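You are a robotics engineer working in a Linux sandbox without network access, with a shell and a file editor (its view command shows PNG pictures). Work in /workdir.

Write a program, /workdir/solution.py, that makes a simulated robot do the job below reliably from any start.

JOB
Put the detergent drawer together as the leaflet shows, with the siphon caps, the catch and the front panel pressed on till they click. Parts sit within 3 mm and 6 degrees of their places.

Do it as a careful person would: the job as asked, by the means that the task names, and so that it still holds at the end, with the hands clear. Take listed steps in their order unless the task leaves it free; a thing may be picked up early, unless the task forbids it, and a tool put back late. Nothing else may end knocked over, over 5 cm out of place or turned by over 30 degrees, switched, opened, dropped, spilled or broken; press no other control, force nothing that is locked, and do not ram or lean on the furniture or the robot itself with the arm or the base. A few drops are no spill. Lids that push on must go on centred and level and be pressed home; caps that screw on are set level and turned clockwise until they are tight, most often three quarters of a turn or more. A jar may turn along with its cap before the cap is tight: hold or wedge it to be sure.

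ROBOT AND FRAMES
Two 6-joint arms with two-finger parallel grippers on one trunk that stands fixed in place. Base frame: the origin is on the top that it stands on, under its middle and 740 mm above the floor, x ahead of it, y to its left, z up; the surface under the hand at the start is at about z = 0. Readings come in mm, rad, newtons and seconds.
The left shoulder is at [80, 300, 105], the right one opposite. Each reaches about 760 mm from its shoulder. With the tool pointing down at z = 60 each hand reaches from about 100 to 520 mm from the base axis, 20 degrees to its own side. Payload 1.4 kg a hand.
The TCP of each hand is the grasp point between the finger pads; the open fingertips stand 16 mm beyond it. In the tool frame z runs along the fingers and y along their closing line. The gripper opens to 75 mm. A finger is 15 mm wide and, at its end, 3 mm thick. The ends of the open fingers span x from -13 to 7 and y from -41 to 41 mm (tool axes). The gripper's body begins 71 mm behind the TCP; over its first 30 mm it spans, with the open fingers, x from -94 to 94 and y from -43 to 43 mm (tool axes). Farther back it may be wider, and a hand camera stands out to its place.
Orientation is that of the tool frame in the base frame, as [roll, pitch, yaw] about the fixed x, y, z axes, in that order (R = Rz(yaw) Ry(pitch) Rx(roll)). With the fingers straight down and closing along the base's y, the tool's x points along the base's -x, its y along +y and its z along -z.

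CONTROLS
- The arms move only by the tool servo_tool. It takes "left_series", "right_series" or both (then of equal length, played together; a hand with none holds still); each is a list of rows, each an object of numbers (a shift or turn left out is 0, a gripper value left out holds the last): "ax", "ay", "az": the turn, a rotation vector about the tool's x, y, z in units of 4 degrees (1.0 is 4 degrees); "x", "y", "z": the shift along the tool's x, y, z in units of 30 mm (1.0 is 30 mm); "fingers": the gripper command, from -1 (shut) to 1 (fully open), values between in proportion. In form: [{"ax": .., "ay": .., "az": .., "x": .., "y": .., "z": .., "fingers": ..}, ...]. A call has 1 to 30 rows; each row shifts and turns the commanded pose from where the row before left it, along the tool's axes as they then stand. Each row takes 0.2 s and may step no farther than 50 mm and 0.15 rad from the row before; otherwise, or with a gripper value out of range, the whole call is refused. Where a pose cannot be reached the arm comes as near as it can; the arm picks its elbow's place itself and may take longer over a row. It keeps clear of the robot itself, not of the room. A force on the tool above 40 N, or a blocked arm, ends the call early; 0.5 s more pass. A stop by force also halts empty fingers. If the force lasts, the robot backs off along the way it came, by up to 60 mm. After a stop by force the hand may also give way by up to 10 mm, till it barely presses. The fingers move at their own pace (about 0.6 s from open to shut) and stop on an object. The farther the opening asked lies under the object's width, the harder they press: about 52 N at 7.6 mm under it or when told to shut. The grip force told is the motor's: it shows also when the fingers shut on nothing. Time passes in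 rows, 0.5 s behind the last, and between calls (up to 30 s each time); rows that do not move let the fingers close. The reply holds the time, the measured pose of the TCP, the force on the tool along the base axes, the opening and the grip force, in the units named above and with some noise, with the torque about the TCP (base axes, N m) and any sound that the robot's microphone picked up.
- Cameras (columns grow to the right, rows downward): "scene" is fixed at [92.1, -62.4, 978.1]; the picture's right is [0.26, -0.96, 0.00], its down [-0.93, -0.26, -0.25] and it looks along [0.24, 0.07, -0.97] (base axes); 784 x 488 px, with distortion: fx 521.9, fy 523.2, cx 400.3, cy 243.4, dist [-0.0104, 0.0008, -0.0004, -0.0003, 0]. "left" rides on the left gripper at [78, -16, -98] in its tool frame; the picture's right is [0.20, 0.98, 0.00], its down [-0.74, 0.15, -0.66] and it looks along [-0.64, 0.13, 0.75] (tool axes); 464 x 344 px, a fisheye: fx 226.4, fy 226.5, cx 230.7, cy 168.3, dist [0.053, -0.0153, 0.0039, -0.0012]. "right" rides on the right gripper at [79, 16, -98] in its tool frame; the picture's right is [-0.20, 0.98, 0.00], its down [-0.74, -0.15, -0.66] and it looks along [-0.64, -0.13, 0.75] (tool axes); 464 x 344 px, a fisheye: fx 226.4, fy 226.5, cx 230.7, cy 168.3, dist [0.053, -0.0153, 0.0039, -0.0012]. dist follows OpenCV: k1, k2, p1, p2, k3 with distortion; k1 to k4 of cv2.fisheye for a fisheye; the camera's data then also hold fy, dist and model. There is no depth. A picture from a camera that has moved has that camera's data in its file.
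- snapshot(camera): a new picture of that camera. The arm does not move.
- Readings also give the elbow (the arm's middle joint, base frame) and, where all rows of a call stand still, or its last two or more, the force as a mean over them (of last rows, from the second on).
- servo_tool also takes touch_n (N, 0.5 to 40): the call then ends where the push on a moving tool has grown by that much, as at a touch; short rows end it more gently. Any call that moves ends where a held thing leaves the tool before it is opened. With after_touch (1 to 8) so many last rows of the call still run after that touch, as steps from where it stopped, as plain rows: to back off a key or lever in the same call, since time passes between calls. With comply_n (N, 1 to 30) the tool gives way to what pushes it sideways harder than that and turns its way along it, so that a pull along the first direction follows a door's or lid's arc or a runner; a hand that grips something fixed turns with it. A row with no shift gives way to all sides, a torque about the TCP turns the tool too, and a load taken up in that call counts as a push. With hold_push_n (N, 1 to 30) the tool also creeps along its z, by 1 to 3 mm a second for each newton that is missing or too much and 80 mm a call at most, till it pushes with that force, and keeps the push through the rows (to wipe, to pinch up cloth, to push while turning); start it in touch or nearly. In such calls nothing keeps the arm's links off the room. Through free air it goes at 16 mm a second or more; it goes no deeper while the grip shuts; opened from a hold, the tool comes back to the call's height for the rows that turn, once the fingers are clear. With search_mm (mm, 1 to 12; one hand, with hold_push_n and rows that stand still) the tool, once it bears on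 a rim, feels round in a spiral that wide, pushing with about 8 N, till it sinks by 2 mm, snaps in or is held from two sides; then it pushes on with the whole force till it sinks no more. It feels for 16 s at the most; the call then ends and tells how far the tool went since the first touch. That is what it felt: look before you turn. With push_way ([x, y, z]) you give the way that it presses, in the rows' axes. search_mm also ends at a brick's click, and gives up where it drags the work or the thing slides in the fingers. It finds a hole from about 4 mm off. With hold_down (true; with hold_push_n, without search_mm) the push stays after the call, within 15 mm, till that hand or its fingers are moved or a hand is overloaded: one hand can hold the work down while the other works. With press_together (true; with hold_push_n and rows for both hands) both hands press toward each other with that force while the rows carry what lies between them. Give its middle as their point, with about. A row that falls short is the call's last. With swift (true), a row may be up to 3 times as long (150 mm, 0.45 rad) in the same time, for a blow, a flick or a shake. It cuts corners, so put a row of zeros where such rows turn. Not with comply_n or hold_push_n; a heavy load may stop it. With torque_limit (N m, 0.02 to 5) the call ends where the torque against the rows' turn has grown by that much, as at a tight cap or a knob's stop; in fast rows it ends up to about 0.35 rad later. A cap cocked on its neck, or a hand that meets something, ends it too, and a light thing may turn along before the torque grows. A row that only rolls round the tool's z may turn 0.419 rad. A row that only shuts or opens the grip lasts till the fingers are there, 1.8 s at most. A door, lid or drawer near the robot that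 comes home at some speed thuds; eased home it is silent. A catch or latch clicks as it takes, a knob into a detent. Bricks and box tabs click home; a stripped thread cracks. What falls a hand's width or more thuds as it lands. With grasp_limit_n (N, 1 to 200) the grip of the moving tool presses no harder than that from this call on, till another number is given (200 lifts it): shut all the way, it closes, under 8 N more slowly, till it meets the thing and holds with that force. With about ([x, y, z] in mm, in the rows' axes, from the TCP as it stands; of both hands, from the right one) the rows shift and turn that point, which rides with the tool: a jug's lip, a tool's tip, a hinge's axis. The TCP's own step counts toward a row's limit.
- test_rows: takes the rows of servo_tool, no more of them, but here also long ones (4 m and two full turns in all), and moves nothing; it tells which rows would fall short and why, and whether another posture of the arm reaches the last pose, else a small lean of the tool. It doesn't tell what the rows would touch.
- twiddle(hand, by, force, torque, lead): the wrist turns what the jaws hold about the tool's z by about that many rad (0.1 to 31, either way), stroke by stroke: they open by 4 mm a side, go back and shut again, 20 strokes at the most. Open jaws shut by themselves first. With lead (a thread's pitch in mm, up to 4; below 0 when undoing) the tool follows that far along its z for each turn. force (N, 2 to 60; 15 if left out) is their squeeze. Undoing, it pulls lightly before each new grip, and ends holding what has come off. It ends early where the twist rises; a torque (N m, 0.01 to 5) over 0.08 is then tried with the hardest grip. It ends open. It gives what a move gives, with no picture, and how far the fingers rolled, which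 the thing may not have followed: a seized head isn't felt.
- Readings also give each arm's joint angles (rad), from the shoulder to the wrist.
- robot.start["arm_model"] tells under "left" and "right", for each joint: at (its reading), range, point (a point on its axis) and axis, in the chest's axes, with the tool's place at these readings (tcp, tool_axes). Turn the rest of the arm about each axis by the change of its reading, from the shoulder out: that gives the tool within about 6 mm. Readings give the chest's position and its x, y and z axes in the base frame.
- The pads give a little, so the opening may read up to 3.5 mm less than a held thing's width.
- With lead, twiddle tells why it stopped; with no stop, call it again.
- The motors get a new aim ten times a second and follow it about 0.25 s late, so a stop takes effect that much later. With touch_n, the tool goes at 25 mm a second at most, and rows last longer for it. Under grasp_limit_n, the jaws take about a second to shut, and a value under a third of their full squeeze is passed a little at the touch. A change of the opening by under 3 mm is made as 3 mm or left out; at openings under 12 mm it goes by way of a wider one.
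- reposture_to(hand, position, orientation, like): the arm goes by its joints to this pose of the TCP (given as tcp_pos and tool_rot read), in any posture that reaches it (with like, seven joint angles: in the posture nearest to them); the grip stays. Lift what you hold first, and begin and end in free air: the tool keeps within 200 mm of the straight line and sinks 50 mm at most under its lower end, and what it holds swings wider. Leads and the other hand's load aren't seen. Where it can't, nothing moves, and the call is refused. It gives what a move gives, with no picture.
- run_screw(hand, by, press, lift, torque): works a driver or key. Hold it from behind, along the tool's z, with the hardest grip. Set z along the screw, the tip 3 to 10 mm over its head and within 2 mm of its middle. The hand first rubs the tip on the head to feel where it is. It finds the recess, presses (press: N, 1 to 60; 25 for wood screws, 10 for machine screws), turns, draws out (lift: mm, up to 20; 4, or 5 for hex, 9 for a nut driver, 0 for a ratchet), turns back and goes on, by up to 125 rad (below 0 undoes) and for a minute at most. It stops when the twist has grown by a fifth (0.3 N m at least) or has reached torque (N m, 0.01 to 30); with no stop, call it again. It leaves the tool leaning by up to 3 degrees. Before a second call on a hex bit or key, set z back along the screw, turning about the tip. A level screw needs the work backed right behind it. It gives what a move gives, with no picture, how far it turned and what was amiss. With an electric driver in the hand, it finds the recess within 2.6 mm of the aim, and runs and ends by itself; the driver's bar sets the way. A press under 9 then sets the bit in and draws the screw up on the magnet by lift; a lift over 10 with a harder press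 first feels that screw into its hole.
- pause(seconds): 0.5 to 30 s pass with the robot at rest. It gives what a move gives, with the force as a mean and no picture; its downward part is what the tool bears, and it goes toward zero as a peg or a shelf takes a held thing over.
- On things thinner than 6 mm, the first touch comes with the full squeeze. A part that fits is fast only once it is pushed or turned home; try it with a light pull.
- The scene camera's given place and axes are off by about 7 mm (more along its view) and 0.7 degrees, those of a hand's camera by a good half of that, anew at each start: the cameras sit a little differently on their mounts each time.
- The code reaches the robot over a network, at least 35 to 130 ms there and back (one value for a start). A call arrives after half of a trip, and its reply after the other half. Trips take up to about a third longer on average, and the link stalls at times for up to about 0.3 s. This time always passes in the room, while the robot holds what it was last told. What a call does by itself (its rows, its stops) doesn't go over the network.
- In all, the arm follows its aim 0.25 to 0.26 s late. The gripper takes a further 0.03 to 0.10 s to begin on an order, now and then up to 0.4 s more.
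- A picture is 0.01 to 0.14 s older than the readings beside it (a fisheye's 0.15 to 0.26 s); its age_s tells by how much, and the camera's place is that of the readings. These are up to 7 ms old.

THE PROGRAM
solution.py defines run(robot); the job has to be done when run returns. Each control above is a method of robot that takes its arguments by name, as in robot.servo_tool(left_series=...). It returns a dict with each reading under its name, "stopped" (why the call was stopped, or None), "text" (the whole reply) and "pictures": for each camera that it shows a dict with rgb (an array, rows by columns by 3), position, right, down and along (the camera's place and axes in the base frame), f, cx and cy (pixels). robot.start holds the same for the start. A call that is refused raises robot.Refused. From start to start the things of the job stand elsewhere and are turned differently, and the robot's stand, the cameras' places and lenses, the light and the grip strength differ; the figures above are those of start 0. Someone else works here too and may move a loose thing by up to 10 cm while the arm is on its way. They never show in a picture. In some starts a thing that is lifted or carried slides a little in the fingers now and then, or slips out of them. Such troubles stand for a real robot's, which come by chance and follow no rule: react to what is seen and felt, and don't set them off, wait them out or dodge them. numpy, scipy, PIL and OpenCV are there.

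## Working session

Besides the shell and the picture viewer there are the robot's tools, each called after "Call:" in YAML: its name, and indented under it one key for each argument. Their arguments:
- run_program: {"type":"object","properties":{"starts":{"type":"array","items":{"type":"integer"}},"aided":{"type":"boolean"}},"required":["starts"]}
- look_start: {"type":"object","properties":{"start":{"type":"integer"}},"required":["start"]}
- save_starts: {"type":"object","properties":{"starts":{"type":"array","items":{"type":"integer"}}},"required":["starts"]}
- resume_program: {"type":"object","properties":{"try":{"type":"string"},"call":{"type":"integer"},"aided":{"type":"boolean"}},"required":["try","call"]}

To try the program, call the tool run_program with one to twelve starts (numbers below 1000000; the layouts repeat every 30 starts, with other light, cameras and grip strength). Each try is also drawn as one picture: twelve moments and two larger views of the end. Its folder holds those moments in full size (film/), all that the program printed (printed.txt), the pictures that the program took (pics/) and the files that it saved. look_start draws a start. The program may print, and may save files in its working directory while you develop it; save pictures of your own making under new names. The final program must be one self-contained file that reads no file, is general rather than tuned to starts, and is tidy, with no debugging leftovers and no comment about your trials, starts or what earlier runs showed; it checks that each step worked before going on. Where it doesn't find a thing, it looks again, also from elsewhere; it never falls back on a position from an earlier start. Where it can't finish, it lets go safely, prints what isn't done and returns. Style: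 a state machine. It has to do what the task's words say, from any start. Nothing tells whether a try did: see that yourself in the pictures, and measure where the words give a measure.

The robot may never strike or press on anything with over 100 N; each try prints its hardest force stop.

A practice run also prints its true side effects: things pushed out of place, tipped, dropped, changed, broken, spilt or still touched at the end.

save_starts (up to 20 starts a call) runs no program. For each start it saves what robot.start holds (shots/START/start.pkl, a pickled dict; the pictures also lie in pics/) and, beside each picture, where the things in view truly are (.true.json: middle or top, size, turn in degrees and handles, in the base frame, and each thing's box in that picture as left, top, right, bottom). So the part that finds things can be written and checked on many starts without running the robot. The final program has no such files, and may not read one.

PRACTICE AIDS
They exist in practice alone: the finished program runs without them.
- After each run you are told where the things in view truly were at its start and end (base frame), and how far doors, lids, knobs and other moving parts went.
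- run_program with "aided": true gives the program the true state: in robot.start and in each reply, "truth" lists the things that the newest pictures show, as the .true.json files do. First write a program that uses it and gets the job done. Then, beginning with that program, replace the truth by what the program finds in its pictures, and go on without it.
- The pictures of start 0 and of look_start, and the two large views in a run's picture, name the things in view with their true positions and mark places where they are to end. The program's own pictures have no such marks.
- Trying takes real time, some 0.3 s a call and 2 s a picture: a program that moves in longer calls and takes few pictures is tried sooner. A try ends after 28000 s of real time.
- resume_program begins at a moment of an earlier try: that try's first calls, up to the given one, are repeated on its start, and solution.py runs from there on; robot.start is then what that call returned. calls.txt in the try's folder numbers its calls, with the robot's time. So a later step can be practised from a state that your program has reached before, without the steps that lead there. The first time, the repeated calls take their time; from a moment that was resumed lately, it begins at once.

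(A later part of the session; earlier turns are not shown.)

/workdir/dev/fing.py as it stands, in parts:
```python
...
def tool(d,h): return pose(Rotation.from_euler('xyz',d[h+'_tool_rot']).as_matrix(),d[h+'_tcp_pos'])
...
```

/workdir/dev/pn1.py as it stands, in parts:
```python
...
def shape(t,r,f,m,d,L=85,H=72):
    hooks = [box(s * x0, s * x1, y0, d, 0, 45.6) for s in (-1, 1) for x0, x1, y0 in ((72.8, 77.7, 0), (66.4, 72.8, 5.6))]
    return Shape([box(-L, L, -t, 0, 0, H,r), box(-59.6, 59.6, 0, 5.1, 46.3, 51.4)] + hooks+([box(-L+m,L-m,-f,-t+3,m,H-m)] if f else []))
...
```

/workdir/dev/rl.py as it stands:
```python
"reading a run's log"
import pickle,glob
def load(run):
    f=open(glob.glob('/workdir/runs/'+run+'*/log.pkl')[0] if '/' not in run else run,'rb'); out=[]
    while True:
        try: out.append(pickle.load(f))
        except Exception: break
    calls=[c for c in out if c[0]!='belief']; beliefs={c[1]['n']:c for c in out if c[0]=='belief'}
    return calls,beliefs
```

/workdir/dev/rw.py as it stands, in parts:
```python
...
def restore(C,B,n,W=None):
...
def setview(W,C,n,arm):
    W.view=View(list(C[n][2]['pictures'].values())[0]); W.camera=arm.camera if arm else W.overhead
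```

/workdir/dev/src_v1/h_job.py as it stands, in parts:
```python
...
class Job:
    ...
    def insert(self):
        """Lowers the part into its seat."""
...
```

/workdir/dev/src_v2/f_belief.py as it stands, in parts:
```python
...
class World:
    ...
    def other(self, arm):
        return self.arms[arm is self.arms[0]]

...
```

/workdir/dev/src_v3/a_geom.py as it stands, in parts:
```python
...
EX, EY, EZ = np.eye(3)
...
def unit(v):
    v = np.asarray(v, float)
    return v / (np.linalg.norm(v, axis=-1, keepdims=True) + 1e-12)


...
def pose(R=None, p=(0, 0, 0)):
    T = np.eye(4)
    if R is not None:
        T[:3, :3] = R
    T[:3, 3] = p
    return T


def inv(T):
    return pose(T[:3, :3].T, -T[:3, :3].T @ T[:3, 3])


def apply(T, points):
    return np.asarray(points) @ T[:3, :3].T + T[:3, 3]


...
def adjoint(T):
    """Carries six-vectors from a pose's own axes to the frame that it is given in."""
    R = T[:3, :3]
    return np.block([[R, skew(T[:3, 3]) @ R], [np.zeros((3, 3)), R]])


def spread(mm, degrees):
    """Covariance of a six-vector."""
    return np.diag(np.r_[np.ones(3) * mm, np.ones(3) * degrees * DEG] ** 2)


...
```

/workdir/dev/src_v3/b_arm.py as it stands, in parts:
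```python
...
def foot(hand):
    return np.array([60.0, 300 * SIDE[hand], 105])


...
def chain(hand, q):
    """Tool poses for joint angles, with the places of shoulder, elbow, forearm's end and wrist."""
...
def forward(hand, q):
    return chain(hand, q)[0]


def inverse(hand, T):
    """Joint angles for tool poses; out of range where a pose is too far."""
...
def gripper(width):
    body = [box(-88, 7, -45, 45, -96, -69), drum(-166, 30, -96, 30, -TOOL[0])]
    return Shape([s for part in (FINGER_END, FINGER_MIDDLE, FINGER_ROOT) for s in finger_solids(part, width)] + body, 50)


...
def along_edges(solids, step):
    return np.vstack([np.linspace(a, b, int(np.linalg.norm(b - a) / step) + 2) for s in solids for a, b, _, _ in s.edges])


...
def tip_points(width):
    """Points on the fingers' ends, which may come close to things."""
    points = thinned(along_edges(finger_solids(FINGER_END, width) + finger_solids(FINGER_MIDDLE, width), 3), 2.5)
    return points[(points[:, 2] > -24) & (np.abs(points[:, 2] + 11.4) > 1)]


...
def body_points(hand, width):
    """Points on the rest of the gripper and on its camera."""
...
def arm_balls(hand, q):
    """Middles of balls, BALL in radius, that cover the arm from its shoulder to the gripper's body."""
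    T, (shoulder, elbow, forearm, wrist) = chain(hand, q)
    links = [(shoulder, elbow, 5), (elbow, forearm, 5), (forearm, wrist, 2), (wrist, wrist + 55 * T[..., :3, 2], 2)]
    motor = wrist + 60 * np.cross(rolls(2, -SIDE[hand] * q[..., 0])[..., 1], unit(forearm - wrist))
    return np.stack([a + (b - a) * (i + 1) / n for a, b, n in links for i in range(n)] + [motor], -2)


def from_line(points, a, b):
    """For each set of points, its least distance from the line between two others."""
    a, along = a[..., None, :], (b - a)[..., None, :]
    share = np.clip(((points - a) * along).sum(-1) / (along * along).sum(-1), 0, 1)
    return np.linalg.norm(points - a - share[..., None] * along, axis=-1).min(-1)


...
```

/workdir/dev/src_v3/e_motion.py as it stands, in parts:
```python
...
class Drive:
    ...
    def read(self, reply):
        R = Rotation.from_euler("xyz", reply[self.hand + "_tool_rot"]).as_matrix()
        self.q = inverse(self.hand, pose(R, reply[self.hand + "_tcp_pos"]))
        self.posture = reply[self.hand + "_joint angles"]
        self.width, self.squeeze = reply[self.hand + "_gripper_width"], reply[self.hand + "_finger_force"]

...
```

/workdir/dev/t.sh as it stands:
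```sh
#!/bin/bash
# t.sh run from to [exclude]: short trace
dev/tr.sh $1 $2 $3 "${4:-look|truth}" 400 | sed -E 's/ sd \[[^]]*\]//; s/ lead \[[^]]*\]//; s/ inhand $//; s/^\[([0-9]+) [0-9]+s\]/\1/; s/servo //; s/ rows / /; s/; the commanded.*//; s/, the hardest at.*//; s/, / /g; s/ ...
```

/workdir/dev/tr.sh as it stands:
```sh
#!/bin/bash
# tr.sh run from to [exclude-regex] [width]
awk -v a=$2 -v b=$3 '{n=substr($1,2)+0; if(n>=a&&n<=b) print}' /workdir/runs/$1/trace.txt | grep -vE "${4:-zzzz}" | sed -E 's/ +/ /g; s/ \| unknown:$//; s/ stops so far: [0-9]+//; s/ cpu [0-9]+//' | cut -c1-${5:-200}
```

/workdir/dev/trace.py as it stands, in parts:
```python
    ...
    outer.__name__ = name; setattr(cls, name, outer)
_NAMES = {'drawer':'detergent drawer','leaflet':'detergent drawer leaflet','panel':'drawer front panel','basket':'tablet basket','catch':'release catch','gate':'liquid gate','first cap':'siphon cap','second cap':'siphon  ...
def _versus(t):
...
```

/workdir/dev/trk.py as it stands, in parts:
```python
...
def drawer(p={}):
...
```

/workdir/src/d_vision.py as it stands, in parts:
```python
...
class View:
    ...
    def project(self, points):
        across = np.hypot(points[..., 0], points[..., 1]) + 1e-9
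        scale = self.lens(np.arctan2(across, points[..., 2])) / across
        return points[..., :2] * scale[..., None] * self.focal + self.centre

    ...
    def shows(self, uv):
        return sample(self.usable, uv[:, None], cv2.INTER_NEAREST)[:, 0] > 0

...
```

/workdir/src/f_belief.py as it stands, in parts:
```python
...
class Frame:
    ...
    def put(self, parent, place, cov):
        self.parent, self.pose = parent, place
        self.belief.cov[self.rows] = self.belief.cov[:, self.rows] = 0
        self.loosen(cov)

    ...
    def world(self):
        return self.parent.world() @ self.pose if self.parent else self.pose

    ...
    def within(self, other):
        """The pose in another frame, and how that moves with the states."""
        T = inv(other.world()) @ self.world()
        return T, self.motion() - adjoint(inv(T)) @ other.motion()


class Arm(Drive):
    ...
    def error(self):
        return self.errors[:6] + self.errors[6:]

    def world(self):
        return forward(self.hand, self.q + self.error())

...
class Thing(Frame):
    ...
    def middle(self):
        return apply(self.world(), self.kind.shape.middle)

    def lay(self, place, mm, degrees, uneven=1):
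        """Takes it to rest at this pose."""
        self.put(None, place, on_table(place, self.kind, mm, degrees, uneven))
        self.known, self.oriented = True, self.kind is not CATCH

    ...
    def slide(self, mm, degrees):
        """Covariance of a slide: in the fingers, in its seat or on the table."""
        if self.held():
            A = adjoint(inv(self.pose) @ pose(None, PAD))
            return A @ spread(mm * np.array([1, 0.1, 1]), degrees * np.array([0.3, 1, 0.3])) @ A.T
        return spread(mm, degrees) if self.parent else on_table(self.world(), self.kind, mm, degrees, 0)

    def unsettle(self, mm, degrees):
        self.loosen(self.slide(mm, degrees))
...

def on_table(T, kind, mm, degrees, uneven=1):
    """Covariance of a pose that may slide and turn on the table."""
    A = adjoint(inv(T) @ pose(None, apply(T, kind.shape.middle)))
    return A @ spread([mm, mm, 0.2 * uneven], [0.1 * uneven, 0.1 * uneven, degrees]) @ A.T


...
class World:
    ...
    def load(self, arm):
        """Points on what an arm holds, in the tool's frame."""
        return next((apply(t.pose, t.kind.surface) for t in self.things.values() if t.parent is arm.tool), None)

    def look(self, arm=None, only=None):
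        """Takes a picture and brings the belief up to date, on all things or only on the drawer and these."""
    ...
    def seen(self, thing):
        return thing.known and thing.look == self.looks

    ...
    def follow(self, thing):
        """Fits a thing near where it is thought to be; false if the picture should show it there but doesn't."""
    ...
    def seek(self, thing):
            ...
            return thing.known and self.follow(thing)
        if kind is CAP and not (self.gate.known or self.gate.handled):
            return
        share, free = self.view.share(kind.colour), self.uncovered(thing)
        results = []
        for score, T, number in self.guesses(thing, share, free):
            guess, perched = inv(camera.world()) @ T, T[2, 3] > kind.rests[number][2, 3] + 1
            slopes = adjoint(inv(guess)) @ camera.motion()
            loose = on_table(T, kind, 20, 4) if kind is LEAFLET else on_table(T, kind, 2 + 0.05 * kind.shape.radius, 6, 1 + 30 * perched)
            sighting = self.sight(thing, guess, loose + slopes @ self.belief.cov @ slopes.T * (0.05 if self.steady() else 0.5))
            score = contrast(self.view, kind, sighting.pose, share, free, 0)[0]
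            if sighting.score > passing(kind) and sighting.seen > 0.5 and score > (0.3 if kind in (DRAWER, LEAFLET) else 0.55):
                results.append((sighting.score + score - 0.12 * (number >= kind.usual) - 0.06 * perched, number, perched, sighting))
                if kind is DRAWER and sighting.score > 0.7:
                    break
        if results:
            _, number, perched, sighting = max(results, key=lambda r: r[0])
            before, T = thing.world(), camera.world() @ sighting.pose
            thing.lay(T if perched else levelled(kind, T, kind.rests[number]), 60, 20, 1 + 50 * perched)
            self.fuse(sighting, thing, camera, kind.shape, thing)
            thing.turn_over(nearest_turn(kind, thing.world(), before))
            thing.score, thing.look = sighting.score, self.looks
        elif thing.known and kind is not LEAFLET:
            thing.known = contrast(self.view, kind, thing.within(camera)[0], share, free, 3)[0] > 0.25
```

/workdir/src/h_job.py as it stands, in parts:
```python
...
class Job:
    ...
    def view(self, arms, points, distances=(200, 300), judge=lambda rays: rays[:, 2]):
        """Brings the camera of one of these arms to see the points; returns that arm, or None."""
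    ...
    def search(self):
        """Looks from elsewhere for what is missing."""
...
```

```bash
cd /workdir; python3 - <<'E'
import sys; sys.path.insert(0,'/workdir/dev')
from rw import *
for run,ns in (('018_start136',[570]),('018_start143',[447,460]),('018_start140',[124,126,128,132,134])):
    C,B=load(run)
    for n in ns:
        r=C[n][2]; h='left' if 'left_series' in C[n][1] else 'right'
        print(run,n,h,r[h+'_moment'],r[h+'_contact_force'],r[h+'_joint angles'],[l for l in r['text'].splitlines() if not l.startswith(('time_s','left','right','chest'))])
E
cat src/b_arm.py
```

```text
018_start136 570 right [0.12, -0.07, 0.07] [-0.9, -3.2, -3.0] [0.965, -0.632, 0.0, 2.496, -0.396, 1.74, 1.229] []
018_start143 447 right [-0.07, -0.03, -0.05] [0.4, 1.5, 2.8] [1.295, 0.717, 0.0, 1.115, 1.239, 1.267, 1.679] []
018_start143 460 left [0.04, 0.1, -0.06] [1.4, -0.3, 2.0] [1.492, -0.169, 0.0, 2.232, 1.299, 1.628, -0.483] []
018_start140 124 left [-0.1, -0.06, -0.02] [-0.9, 0.1, 3.2] [-0.885, 0.264, 0.0, 2.281, 1.141, 0.962, 0.764] []
018_start140 126 left [0.68, 0.01, 0.19] [-1.9, 1.1, 7.7] [-0.887, 0.304, 0.0, 2.292, 1.096, 0.962, 0.764] []
018_start140 128 left [1.37, -0.02, 0.38] [-2.3, 0.8, 12.9] [-0.887, 0.305, 0.0, 2.292, 1.094, 0.962, 0.764] []
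018_start140 132 left [0.63, 0.03, 0.36] [-1.9, 0.4, 8.7] [-0.885, 0.304, 0.0, 2.293, 1.094, 0.963, 0.761] []
018_start140 134 left [1.16, 0.0, 0.54] [-2.5, 1.5, 11.9] [-0.885, 0.304, 0.0, 2.293, 1.094, 0.963, 0.756] []
# ---------------------------------------------------------------- the arms

HANDS = ("left", "right")
SIDE = {"left": 1, "right": -1}
LOWEST = np.array([-2.58, -1.536, 0.42, -1.536, 0.035, -2.059])
HIGHEST = np.array([3.02, 2.059, 3.054, 1.536, 3.107, 2.059])
SHOULDER, UPPER_ARM, WRIST = 20.0, 264.0, 74.0
FOREARM = np.array([-60.0, 0, 245])
TOOL = np.array([44.5, 0, 165.7])
PAD = np.array([-2.0, 0, 8])
BALL = 42.0
OPEN = 75
PARKED = np.array([0, -0.35, 1.25, 1.25, 1.57, 0])


def foot(hand):
    return np.array([60.0, 300 * SIDE[hand], 105])


def rolls(axis, angles):
    """Rotation matrices about one coordinate axis."""
    i, j = (axis + 1) % 3, (axis + 2) % 3
    R = np.zeros(np.shape(angles) + (3, 3))
    R[..., axis, axis] = 1
    R[..., i, i] = R[..., j, j] = np.cos(angles)
    R[..., j, i] = np.sin(angles)
    R[..., i, j] = -R[..., j, i]
    return R


def chain(hand, q):
    """Tool poses for joint angles, with the places of shoulder, elbow, forearm's end and wrist."""
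    s = SIDE[hand]
    R = rolls(2, -s * q[..., 0])
    places = [foot(hand) + R[..., 0] * SHOULDER]
    for j, link in ((1, UPPER_ARM * EZ), (2, FOREARM), (3, WRIST * EZ)):
        R = R @ rolls(1, q[..., j])
        places.append(places[-1] + R @ link)
    T = np.zeros(q.shape[:-1] + (4, 4))
    T[..., :3, :3] = R @ rolls(0, -s * (q[..., 4] - np.pi / 2)) @ rolls(2, -s * q[..., 5])
    T[..., :3, 3] = places[-1] + T[..., :3, :3] @ TOOL
    T[..., 3, 3] = 1
    return T, places


def forward(hand, q):
    return chain(hand, q)[0]


def inverse(hand, T):
    """Joint angles for tool poses; out of range where a pose is too far."""
    s = SIDE[hand]
    wrist = T[..., :3, 3] - T[..., :3, :3] @ TOOL - foot(hand)
    bearing = np.arctan2(wrist[..., 1], wrist[..., 0])
    M = rolls(2, -bearing) @ T[..., :3, :3]
    pitch = np.arctan2(M[..., 0, 2], M[..., 2, 2]) % (2 * np.pi)
    out = np.hypot(wrist[..., 0], wrist[..., 1]) - SHOULDER - WRIST * np.sin(pitch)
    up = wrist[..., 2] - WRIST * np.cos(pitch)
    lower = np.linalg.norm(FOREARM)
    cosine = (out ** 2 + up ** 2 - UPPER_ARM ** 2 - lower ** 2) / (2 * UPPER_ARM * lower)
    bend = np.arccos(np.clip(cosine, -1, 1))
    shoulder = np.arctan2(out, up) - np.arctan2(lower * np.sin(bend), UPPER_ARM + lower * np.cos(bend))
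    elbow = np.where(cosine < 1, bend + np.arctan2(-FOREARM[0], FOREARM[2]), -1)
    return np.stack([-s * bearing, shoulder, elbow, pitch - shoulder - elbow,
                     np.pi / 2 + s * np.arcsin(np.clip(M[..., 1, 2], -1, 1)),
                     -s * np.arctan2(M[..., 1, 0], M[..., 1, 1])], -1)


def leeway(q):
    """How far the joints are from their stops."""
    return np.minimum(q - LOWEST, HIGHEST - q).min(-1)


def jacobian(hand, q):
    """Motion of the tool, in its own axes, for each joint."""
    back = inv(forward(hand, q))
    return np.array([offset(back @ T) for T in forward(hand, q + 1e-5 * np.eye(6))]).T / 1e-5


def drawn_mount(hand):
    """The hand camera in the tool frame, as built."""
    s = SIDE[hand]
    left, _, right = np.linalg.svd([[0.203 * s, -0.7386, -0.643], [0.9792, 0.153 * s, 0.1334 * s], [0, -0.6566, 0.7542]])
    return pose(left @ right, [78.6, -16.3 * s, -98.1])


# Corners of one finger: x, distance from its gripping face, z.
FINGER_END = np.array([(6.5, 0, 16), (-5.4, 0, 16), (6.5, 2.4, 16), (-5.4, 2.4, 16), (-19, 0, 0), (-19, 2.4, 0),
                       (6.5, 0, -11.4), (6.5, 7.2, -11.4), (-26.9, 0, -11.4), (-26.9, 3.9, -11.4)])
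FINGER_MIDDLE = np.vstack([FINGER_END[-4:], [(-48, 0, -42), (-48, 8, -42), (6.5, 19, -40), (6.5, 0, -40)]])
FINGER_ROOT = np.array([(-48, 0, -42), (-48, 8, -42), (6.5, 19, -40), (6.5, 0, -40),
                        (6.5, 0, -71), (6.5, 23, -71), (-94, 0, -71), (-94, 16, -71)])


def finger_solids(corners, width):
    return [Solid((corners + EY * width / 2) * [1, side, 1]) for side in (-1, 1)]


@functools.lru_cache(None)
def gripper(width):
    body = [box(-88, 7, -45, 45, -96, -69), drum(-166, 30, -96, 30, -TOOL[0])]
    return Shape([s for part in (FINGER_END, FINGER_MIDDLE, FINGER_ROOT) for s in finger_solids(part, width)] + body, 50)


@functools.lru_cache(None)
def finger_ends(width):
    return Shape(finger_solids(FINGER_END, width) + finger_solids(FINGER_MIDDLE, width), 2)


def along_edges(solids, step):
    return np.vstack([np.linspace(a, b, int(np.linalg.norm(b - a) / step) + 2) for s in solids for a, b, _, _ in s.edges])


def thinned(points, step):
    return points[np.unique((points / step).round(), axis=0, return_index=True)[1]]


@functools.lru_cache(None)
def tip_points(width):
    """Points on the fingers' ends, which may come close to things."""
    points = thinned(along_edges(finger_solids(FINGER_END, width) + finger_solids(FINGER_MIDDLE, width), 3), 2.5)
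    return points[(points[:, 2] > -24) & (np.abs(points[:, 2] + 11.4) > 1)]


@functools.lru_cache(None)
def body_points(hand, width):
    """Points on the rest of the gripper and on its camera."""
    fingers = thinned(along_edges(finger_solids(FINGER_MIDDLE, width) + finger_solids(FINGER_ROOT, width), 12), 10)
    plate = grid((-88, -64, -40, -16, 7), (-45, -22, 0, 22, 45), (-96, -71))
    camera = drawn_mount(hand)[:3, 3] + grid((-14, 2, 18), (-16, 0, 16), (-20, 14))
    stalk = np.linspace((0, 0, -105), drawn_mount(hand)[:3, 3] - 7 * EZ, 6)
    return np.vstack([fingers[fingers[:, 2] < -28], plate, camera, stalk])


def arm_balls(hand, q):
    """Middles of balls, BALL in radius, that cover the arm from its shoulder to the gripper's body."""
    T, (shoulder, elbow, forearm, wrist) = chain(hand, q)
    links = [(shoulder, elbow, 5), (elbow, forearm, 5), (forearm, wrist, 2), (wrist, wrist + 55 * T[..., :3, 2], 2)]
    motor = wrist + 60 * np.cross(rolls(2, -SIDE[hand] * q[..., 0])[..., 1], unit(forearm - wrist))
    return np.stack([a + (b - a) * (i + 1) / n for a, b, n in links for i in range(n)] + [motor], -2)


def from_line(points, a, b):
    """For each set of points, its least distance from the line between two others."""
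    a, along = a[..., None, :], (b - a)[..., None, :]
    share = np.clip(((points - a) * along).sum(-1) / (along * along).sum(-1), 0, 1)
    return np.linalg.norm(points - a - share[..., None] * along, axis=-1).min(-1)


def own_gap(hand, q):
    """Above zero where the hand keeps the distance that the robot demands from its own upper arm and its post."""
    T, (shoulder, elbow, _, _) = chain(hand, q)
    body = apply_each(T, body_points(hand, OPEN))
    return np.minimum(from_line(body, foot(hand) * [1, 1, 0], foot(hand)) - 64, from_line(body, shoulder, elbow) - 49)
```

```bash
cd /workdir; python3 - <<'E'
import sys; sys.path.insert(0,'/workdir/dev')
from rw import *
for run,ns in (('018_start136',[570]),('018_start143',[447,460])):
    C,B=load(run)
    for n in ns: print(run,n,[l for l in C[n][2]['text'].splitlines() if re.search('out of reach|would meet',l)])
for run,n in (('018_start140',127),('018_start141',112),('018_start142',151)):
    C,B=load(run); n=min(k for k in B if k>=n)
    W,arm,only=restore(C,B,n); T=arm.tool.world(); w=round(arm.width)
    print(run,n,arm.hand,'tcp',T[:3,3].round(1),'tilt',np.degrees(np.arccos(-T[2,2])).round(1),'read tilt',np.degrees(np.arccos(-forward(arm.hand,arm.q)[2,2])).round(1),'err',(arm.error()*1000).round())
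    b=body_points(arm.hand,w); z=apply(T,b)[:,2]; print('  body low',b[z.argmin()],apply(T,b)[z.argmin()],'tips',apply(T,tip_points(w))[:,2].min().round(1),'balls',arm_balls(arm.hand,arm.q+arm.error())[-5:].round())
    for k in (n-3,n-1,n+1):
        r=C[k][2]
        if arm.hand+'_moment' in r: print('  ',k,r[arm.hand+'_tcp_pos'],r[arm.hand+'_contact_force'],r[arm.hand+'_moment'])
    print('  ',[(t['name'][:10],t['centre']) for t in C[0][2]['truth']])
E
dev/t.sh 018_start141 103 127 "glide|off|look|truth" 200 | grep -B1 sink;  dev/t.sh 018_start142 141 168 "glide|off|look|truth" 200 | grep -B1 sink
```

```text
018_start136 570 ['right hand out of reach, approached as far as the arm can: row 5 (row 5: the arm would meet the other arm; short by 26.0 mm and 0.052 rad)']
018_start143 447 ["right hand out of reach, approached as far as the arm can: row 4 (row 4: the arm would meet the robot's body; short by 4.0 mm and 0.0 rad)"]
018_start143 460 ["left hand out of reach, approached as far as the arm can: row 1 (row 1: the arm would meet the robot's body; short by 3.0 mm and 0.0 rad)"]
018_start140 127 left tcp [253.3 339.9  30.2] tilt 45.5 read tilt 45.7 err [ 17.  -0.  -1. -19. -13.  33.]
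  body low [-94. -41. -71.] [261.91 463.05  12.48] tips 14.9 balls [[227. 498. 146.]
 [215. 484. 114.]
 [220. 465.  95.]
 [225. 446.  76.]
 [249. 523.  84.]]
   124 [247.3, 339.4, 42.5] [-0.9, 0.1, 3.2] [-0.1, -0.06, -0.02]
   126 [247.7, 339.8, 30.8] [-1.9, 1.1, 7.7] [0.68, 0.01, 0.19]
   128 [247.8, 339.8, 30.5] [-2.3, 0.8, 12.9] [1.37, -0.02, 0.38]
   [('detergent ', [328.0, 93.0, 23.0]), ('softener c', [579.0, -204.0, 28.0]), ('bleach cup', [523.0, 253.0, 28.0]), ('tablet bas', [411.0, 438.0, 28.0]), ('liquid gat', [398.0, -210.0, 37.0]), ('siphon cap', [295.0, -172.0, 34.0]), ('siphon cap', [343.0, -74.0, 34.0]), ('release ca', [508.0, -14.0, 10.0]), ('drawer fro', [346.0, 279.0, 15.0]), ('detergent ', [695.0, 182.0, 133.0])]
018_start141 114 right tcp [ 339.  -337.5   41. ] tilt 45.4 read tilt 47.0 err [ 22.   8. -19. -34.   8. -94.]
  body low [-94.  41. -71.] [ 380.31 -453.92   23.8 ] tips 25.8 balls [[ 354. -497.  159.]
 [ 339. -487.  127.]
 [ 339. -468.  107.]
 [ 339. -448.   88.]
 [ 382. -516.   97.]]
   111 [334.3, -336.9, 34.8] [-1.7, -0.8, 9.0] [-0.89, -0.18, -0.22]
   113 [334.6, -338.4, 46.0] [0.2, -0.2, 2.4] [0.1, 0.01, -0.02]
   115 [333.6, -337.2, 34.5] [-0.8, -1.4, 5.4] [-0.5, -0.14, -0.18]
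   [('detergent ', [326.0, -11.0, 23.0]), ('softener c', [183.0, -337.0, 28.0]), ('bleach cup', [552.0, -164.0, 28.0]), ('tablet bas', [511.0, 28.0, 28.0]), ('liquid gat', [398.0, -310.0, 37.0]), ('siphon cap', [302.0, -204.0, 14.0]), ('siphon cap', [462.0, -214.0, 34.0]), ('release ca', [355.0, -129.0, 10.0]), ('drawer fro', [276.0, 206.0, 15.0]), ('detergent ', [710.0, 9.0, 133.0])]
018_start142 153 right tcp [ 297.9 -299.1   43. ] tilt 45.2 read tilt 47.8 err [ 48.  -2.  -3. -15.  42. -35.]
  body low [-94.  41. -71.] [ 337.52 -416.19   26.15] tips 27.7 balls [[ 311. -457.  161.]
 [ 296. -448.  128.]
 [ 296. -428.  109.]
 [ 297. -408.   90.]
 [ 341. -476.  100.]]
   150 [299.9, -303.9, 36.5] [-1.6, -1.7, 11.7] [-1.22, -0.13, -0.42]
   152 [301.0, -305.9, 49.3] [-0.6, -1.7, 2.3] [0.1, -0.02, 0.02]
   154 [302.8, -304.9, 50.7] [-1.2, -0.7, 2.7] [0.09, -0.03, -0.02]
   [('detergent ', [298.0, 53.0, 23.0]), ('softener c', [218.0, -147.0, 28.0]), ('bleach cup', [273.0, 287.0, 28.0]), ('tablet bas', [291.0, 452.0, 28.0]), ('liquid gat', [398.0, -260.0, 37.0]), ('siphon cap', [326.0, -212.0, 14.0]), ('siphon cap', [438.0, -152.0, 34.0]), ('release ca', [303.0, -134.0, 10.0]), ('drawer fro', [369.0, 271.0, 36.0]), ('detergent ', [605.0, 75.0, 133.0])]
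109 r 6 [334.3 -336.9 34.9] F [-0.1 -1.3 7.1] w 50.0 0.1 
109 sink to 0.3 got 4.4
--
112 r 4 [338.4 -340.0 53.6] F [-0.8 0.3 -3.5] w 50.0 0.0 
112 sink to 20.0 got 23.9
--
115 r 5 [333.6 -337.2 34.5] F [-0.8 -1.4 5.4] w 50.0 0.1 
115 sink to 0.3 got 4.6
--
118 r 4 [339.5 -341.4 54.3] F [-0.8 0.3 -3.4] w 50.0 0.1 
118 sink to 20.0 got 24.7
--
121 r 5 [334.5 -338.0 34.6] F [-0.8 -2.4 6.5] w 50.0 0.2 
121 sink to 0.3 got 4.6
--
124 r 4 [339.5 -341.2 52.7] F [-0.1 0.5 -3.9] w 50.0 0.1 
124 sink to 20.0 got 23.1
148 r 5 [299.9 -304.0 36.8] F [0.2 -0.9 6.2] w 49.9 0.2 
148 sink to 0.3 got 5.4
--
151 r 4 [307.9 -309.5 56.0] F [0.3 0.1 -1.9] w 49.9 0.0 
151 sink to 20.0 got 24.5
--
156 r 5 [301.7 -304.1 36.8] F [-0.4 -2.9 7.1] w 49.9 0.0 
156 sink to 0.3 got 5.2
--
159 r 4 [308.0 -308.2 56.3] F [-0.9 -0.6 -3.4] w 49.9 0.0 
159 sink to 20.0 got 24.5
--
162 r 6 [300.4 -303.1 37.4] F [0.1 -1.1 6.7] w 49.9 0.0 
162 sink to 0.3 got 5.6
--
165 r 4 [307.5 -307.8 56.9] F [-0.3 -0.1 -3.9] w 49.9 0.1 
165 sink to 20.0 got 25.3
```

```bash
cd /workdir; cat > /tmp/r5.py <<'E'
import sys; sys.path.insert(0,'/workdir/dev')
from rw import *
best=[]
for f in sorted(glob.glob('/tmp/hv_all_1[34]*.pkl')):
    run,C,B,st=pickle.load(open(f,'rb')); W=None
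    for n in sorted(B):
        if st[n]!='watch': continue
        W,arm,only=restore(C,B,n,W)
        T=arm.other.tool.within(arm.camera)[0]; setview(W,C,n,arm)
        p=np.array([[-94,0,-71],[0,0,16.]]); uv=W.view.project(apply(T,p)); eye=inv(T)[:3,3]; ray=unit(eye-[-60,0,-60])
        if W.view.shows(uv).all(): best.append((-abs(ray[1]),f,n))
ims=[]
for s,f,n in sorted(best)[:4]:
    run,C,B,st=pickle.load(open(f,'rb')); W,arm,only=restore(C,B,n); setview(W,C,n,arm); W.looks+=1; W.follow(W.drawer)
    T=arm.other.tool.within(arm.camera)[0]; g=gripper(round(arm.other.width)); uv=W.view.project(apply(T,along_edges(g.solids[:7],2)))
    lo=np.maximum(uv.min(0)-25,0).astype(int); hi=(uv.max(0)+25).astype(int); im=W.view.rgb[lo[1]:hi[1],lo[0]:hi[0],::-1]
    im=(255*(im/255.)**.55).astype(np.uint8); z=min(800/im.shape[1],600/im.shape[0]); im=cv2.resize(im,None,fx=z,fy=z,interpolation=cv2.INTER_CUBIC)
    for u in uv: cv2.circle(im,tuple(int(x) for x in ((u-lo+.5)*z-.5)*16),14,(0,255,0),-1,cv2.LINE_AA,4)
    im=np.pad(im[::-1,::-1],((0,610-im.shape[0]),(0,810-im.shape[1]),(0,0))); ims.append(im); print(run,n,s)
cv2.imwrite('view/a.png',np.vstack([np.hstack(ims[:2]),np.hstack(ims[2:])]))
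E
python3 /tmp/r5.py
```

```text
017_start130 320 -0.9997899253026622
018_start139 127 -0.9992551384729246
018_start137 128 -0.9991053619492616
018_start137 33 -0.998796011353713
```

View /workdir/view/a.png

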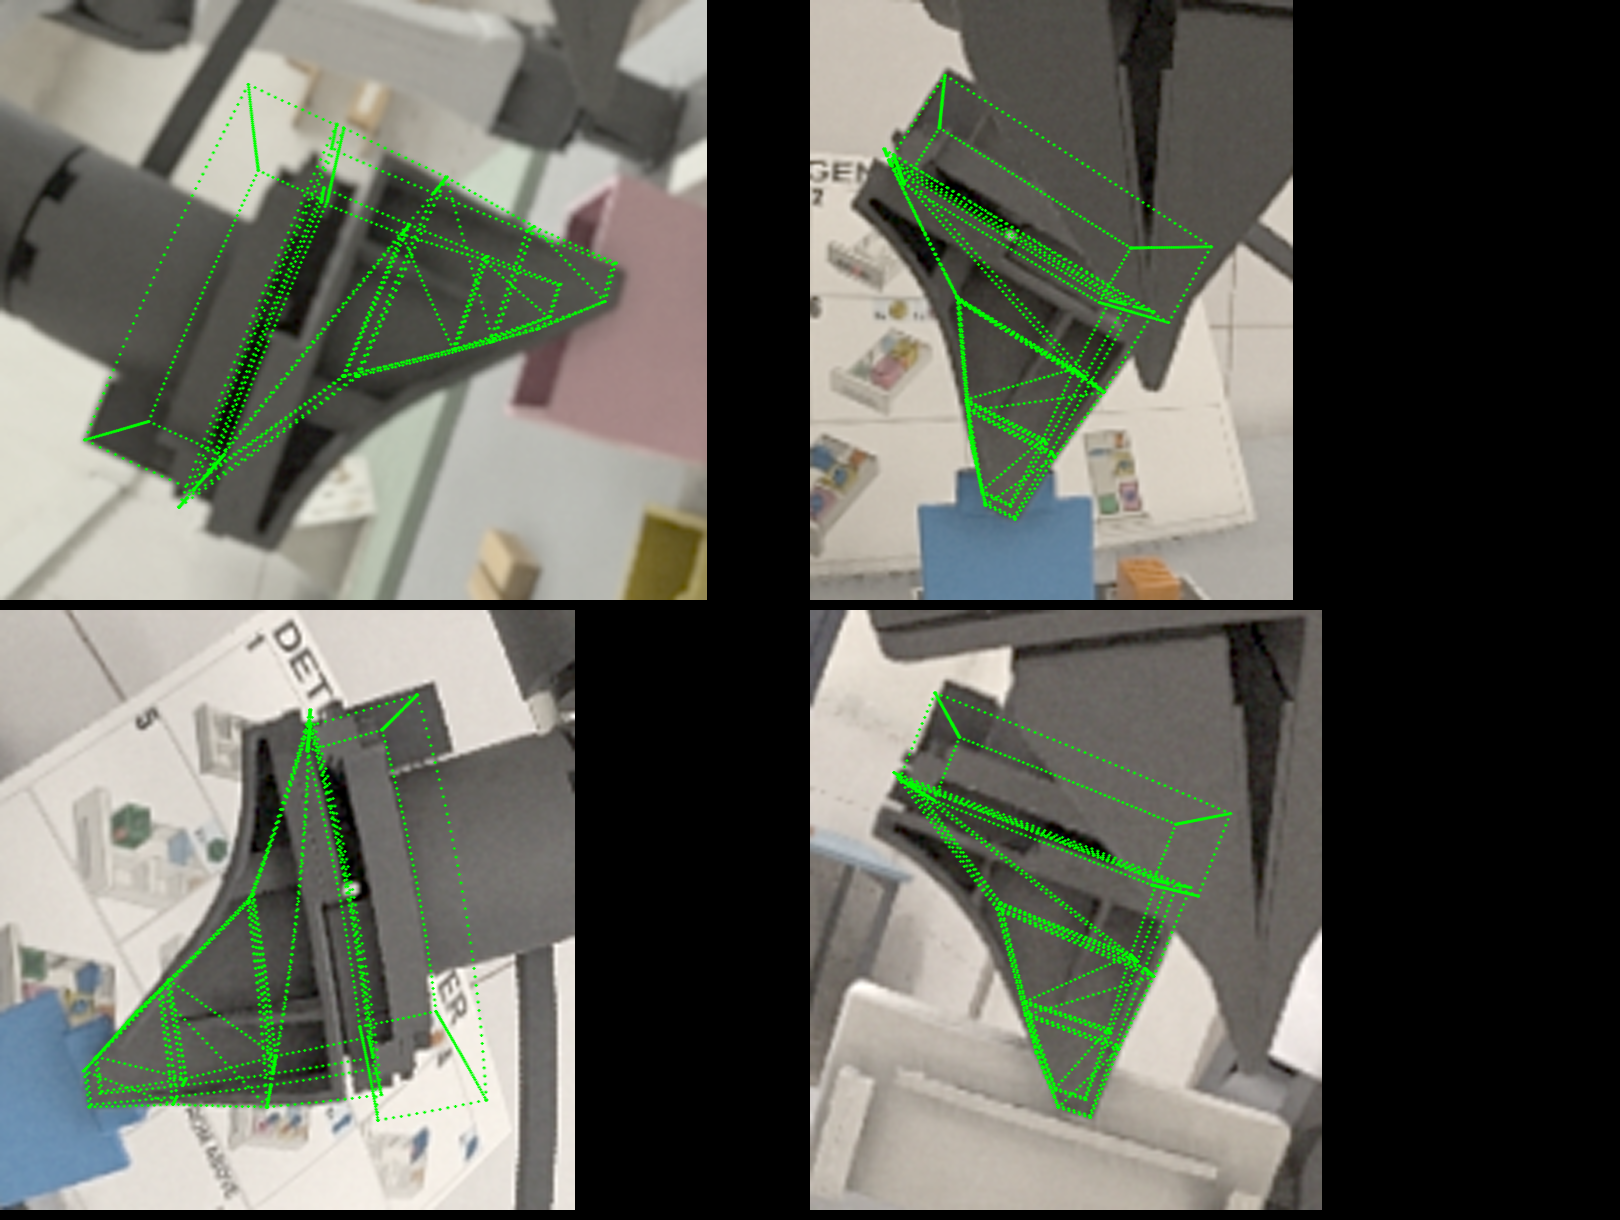

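```bash
cd /workdir; python3 - <<'E'
p='src/b_arm.py'; s=open(p).read()
s=s.replace('''FINGER_ROOT = np.array([(-48, 0, -42), (-48, 8, -42), (6.5, 19, -40), (6.5, 0, -40),
''','''FINGER_ROOT = np.array([(-48, 0, -42), (-48, 8, -42), (6.5, 19, -40), (6.5, 0, -40), (-94, 0, -54), (-94, 8, -54),
''')
open(p,'w').write(s)
E
cat > /tmp/r6.py <<'E'
import sys; sys.path.insert(0,'/workdir/dev')
from rw import *
def qs(r,h): return inverse(h,pose(Rotation.from_euler('xyz',r[h+'_tool_rot']).as_matrix(),r[h+'_tcp_pos']))
def meas(h,q,w):
    T,pl=chain(h,q); b=apply(T,np.vstack([body_points(h,w),tip_points(w)[::6]])); o='left' if h=='right' else 'right'; balls=arm_balls(h,q)
    return np.array([from_line(b,np.zeros(3),900*EZ),from_line(b,foot(o)*[1,1,0],foot(o)),from_line(b,foot(h)*[1,1,0],foot(h)),from_line(b,pl[0],pl[1]),from_line(balls,np.zeros(3),900*EZ)])
print('trunk otherpost ownpost ownupper balls-trunk')
ok=[]
for d in sorted(glob.glob('runs/01[278]_*')):
    if not os.path.exists(d+'/log.pkl'): continue
    C,B=load(d.split('/')[-1])
    for n,(name,k,r) in enumerate(C):
        if name!='servo_tool': continue
        h='left' if 'left_series' in k else 'right'; m=meas(h,qs(r,h),round(r[h+'_gripper_width']))
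        t=re.search(r'row (\d+): the arm would meet ([^;]*); short by (\S+)',r['text'])
        if t: print(d[-12:],n,h,m.round(),t.groups(),len(k[h+'_series']))
        else: ok.append(m)
ok=np.array(ok); print(np.sort(ok,0)[[0,3,10,30,100]].round())
E
python3 /tmp/r6.py
```

```text
trunk otherpost ownpost ownupper balls-trunk
s/012_start0 15 left [288. 562.  85.  66. 293.] ('2', "the robot's body", '5.0') 8
s/012_start0 21 left [286. 559.  84.  66. 292.] ('1', "the robot's body", '5.0') 8
s/012_start0 31 left [289. 564.  86.  67. 292.] ('2', "the robot's body", '11.0') 8
s/012_start0 40 left [265. 544.  66.  49. 258.] ('21', "the robot's body", '7.0') 24
s/012_start0 46 left [286. 563.  86.  66. 289.] ('2', "the robot's body", '13.0') 8
s/012_start0 54 left [269. 548.  67.  50. 258.] ('20', "the robot's body", '7.0') 23
s/012_start0 58 left [282. 561.  66.  47. 280.] ('7', "the robot's body", '5.0') 8
017_start120 15 left [293. 565.  85.  66. 300.] ('3', "the robot's body", '4.0') 7
018_start136 570 right [100. 344. 311. 295. 222.] ('5', 'the other arm', '26.0') 28
018_start143 447 right [145.  99. 405. 264. 141.] ('4', "the robot's body", '4.0') 5
018_start143 460 left [ 91. 357. 101.  59.  89.] ('1', "the robot's body", '3.0') 5
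[[ 32.  92.  60.  44.  81.]
 [ 54. 100.  64.  46.  82.]
 [ 55. 103.  67.  48.  84.]
 [ 62. 139.  83.  63.  88.]
 [ 79. 161. 103.  80. 116.]]
```

```bash
cd /workdir; python3 - <<'E'
p='src/f_belief.py'; s=open(p).read()
s=s.replace('''    def lay(self, place, mm, degrees, uneven=1):
        """Takes it to rest at this pose."""
        self.put(None, place, on_table(place, self.kind, mm, degrees, uneven))
''','''    def lay(self, place, mm, degrees, perched=False):
        """Takes it to rest at this pose."""
        self.put(None, place, on_table(place, self.kind, mm, degrees, perched))
''')
s=s.replace('''on_table(self.world(), self.kind, mm, degrees, 0)

''','''on_table(self.world(), self.kind, mm, degrees)

''')
s=s.replace('''def on_table(T, kind, mm, degrees, uneven=1):
    """Covariance of a pose that may slide and turn on the table."""
    A = adjoint(inv(T) @ pose(None, apply(T, kind.shape.middle)))
    return A @ spread([mm, mm, 0.2 * uneven], [0.1 * uneven, 0.1 * uneven, degrees]) @ A.T
''','''def on_table(T, kind, mm, degrees, perched=False):
    """Covariance of a pose that may slide and turn on the table; perched on something, it may also rise and tilt."""
    A = adjoint(inv(T) @ pose(None, apply(T, kind.shape.middle)))
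    rise, tilt = (8, 450 / kind.shape.radius) if perched else (0.2, 0.1)
    return A @ spread([mm, mm, rise], [tilt, tilt, degrees]) @ A.T
''')
s=s.replace("6, 1 + 30 * perched)","6, perched)").replace("60, 20, 1 + 50 * perched)","60, 20, perched)")
open(p,'w').write(s)
E
grep -n "on_table\|\.lay(" src/*.py | cut -c1-190
cat > /tmp/r7.py <<'E'
import sys; sys.path.insert(0,'/workdir/dev')
from rw import *
C,B=load('018_start134')
for first in (158,162,168):
    W,arm,only=restore(C,B,first); t=W.things['catch']; t.known=False; keep=None
    for n in [k for k in sorted(B) if first<=k<176]:
        if keep: 
            W,arm,only=restore(C,B,n,W); t.put(None,*keep[:2]); t.known=keep[2]
        W.look(arm,[t]); T=t.world(); keep=(T,W.belief.cov[t.rows,t.rows].copy(),t.known)
        tr={x['name']:x for x in C[n][2]['truth']}
        print(n,t.known,W.seen(t),'%.2f'%t.score,(t.middle()-W.drawer.middle()-np.array(tr['release catch']['centre'])+tr['detergent drawer']['centre']).round(),'axes z',T[2,:3].round(2))
E
python3 /tmp/r7.py
```

```text
src/f_belief.py:147:        self.put(None, place, on_table(place, self.kind, mm, degrees, perched))
src/f_belief.py:168:        return spread(mm, degrees) if self.parent else on_table(self.world(), self.kind, mm, degrees)
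src/f_belief.py:187:def on_table(T, kind, mm, degrees, perched=False):
src/f_belief.py:367:        cov = slopes @ self.belief.cov @ slopes.T + on_table(thing.world(), thing.kind, 10, 3)
src/f_belief.py:376:            thing.lay(levelled(thing.kind, self.camera.world() @ best.pose, thing.kind.rests[0]), 60, 20)
src/f_belief.py:463:            loose = on_table(T, kind, 20, 4) if kind is LEAFLET else on_table(T, kind, 2 + 0.05 * kind.shape.radius, 6, perched)
src/f_belief.py:473:            thing.lay(T if perched else levelled(kind, T, kind.rests[number]), 60, 20, perched)
src/h_job.py:290:            part.lay(levelled(part.kind, T, nearest_rest(part.kind, T, part.kind.rests)), 1.5, 2)
src/h_job.py:478:            part.lay(levelled(part.kind, part.world(), nearest_rest(part.kind, part.world(), part.kind.rests)), 3, 4)
158 True True 0.90 [-1. -2. 19.] axes z [-1.    0.02  0.03]
160 True True 0.54 [-1. -3. 16.] axes z [-1.    0.04 -0.05]
162 True True 0.63 [-1. -2. 14.] axes z [-1.    0.   -0.04]
164 True True 0.56 [ 2. -6. 13.] axes z [-1.   -0.   -0.03]
166 True True 0.88 [0. 0. 2.] axes z [-0.81  0.08  0.58]
168 True True 0.82 [0. 0. 2.] axes z [-0.81  0.08  0.58]
170 True True 0.79 [0. 0. 1.] axes z [-0.82  0.06  0.57]
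173 True True 0.84 [0. 0. 1.] axes z [-0.83  0.06  0.56]
175 True True 0.87 [1. 0. 1.] axes z [-0.83  0.05  0.56]
162 True True 0.80 [ 0. -0.  1.] axes z [-0.86 -0.03 -0.5 ]
164 True True 0.95 [ 0. -0.  1.] axes z [-0.87 -0.01 -0.49]
166 True True 0.75 [0. 0. 1.] axes z [-0.86 -0.03 -0.51]
168 True True 0.85 [0. 0. 1.] axes z [-0.86 -0.03 -0.51]
170 True True 0.83 [0. 0. 1.] axes z [-0.86 -0.03 -0.51]
173 True True 0.83 [0. 0. 1.] axes z [-0.86 -0.04 -0.52]
175 True True 0.89 [1. 0. 1.] axes z [-0.86 -0.03 -0.52]
168 True True 0.83 [ 0. -0.  2.] axes z [-0.86  0.07  0.51]
170 True True 0.83 [0. 0. 1.] axes z [-0.86  0.04  0.51]
173 True True 0.85 [0. 0. 2.] axes z [-0.85  0.05  0.52]
175 True True 0.89 [1. 0. 2.] axes z [-0.85  0.04  0.52]
```

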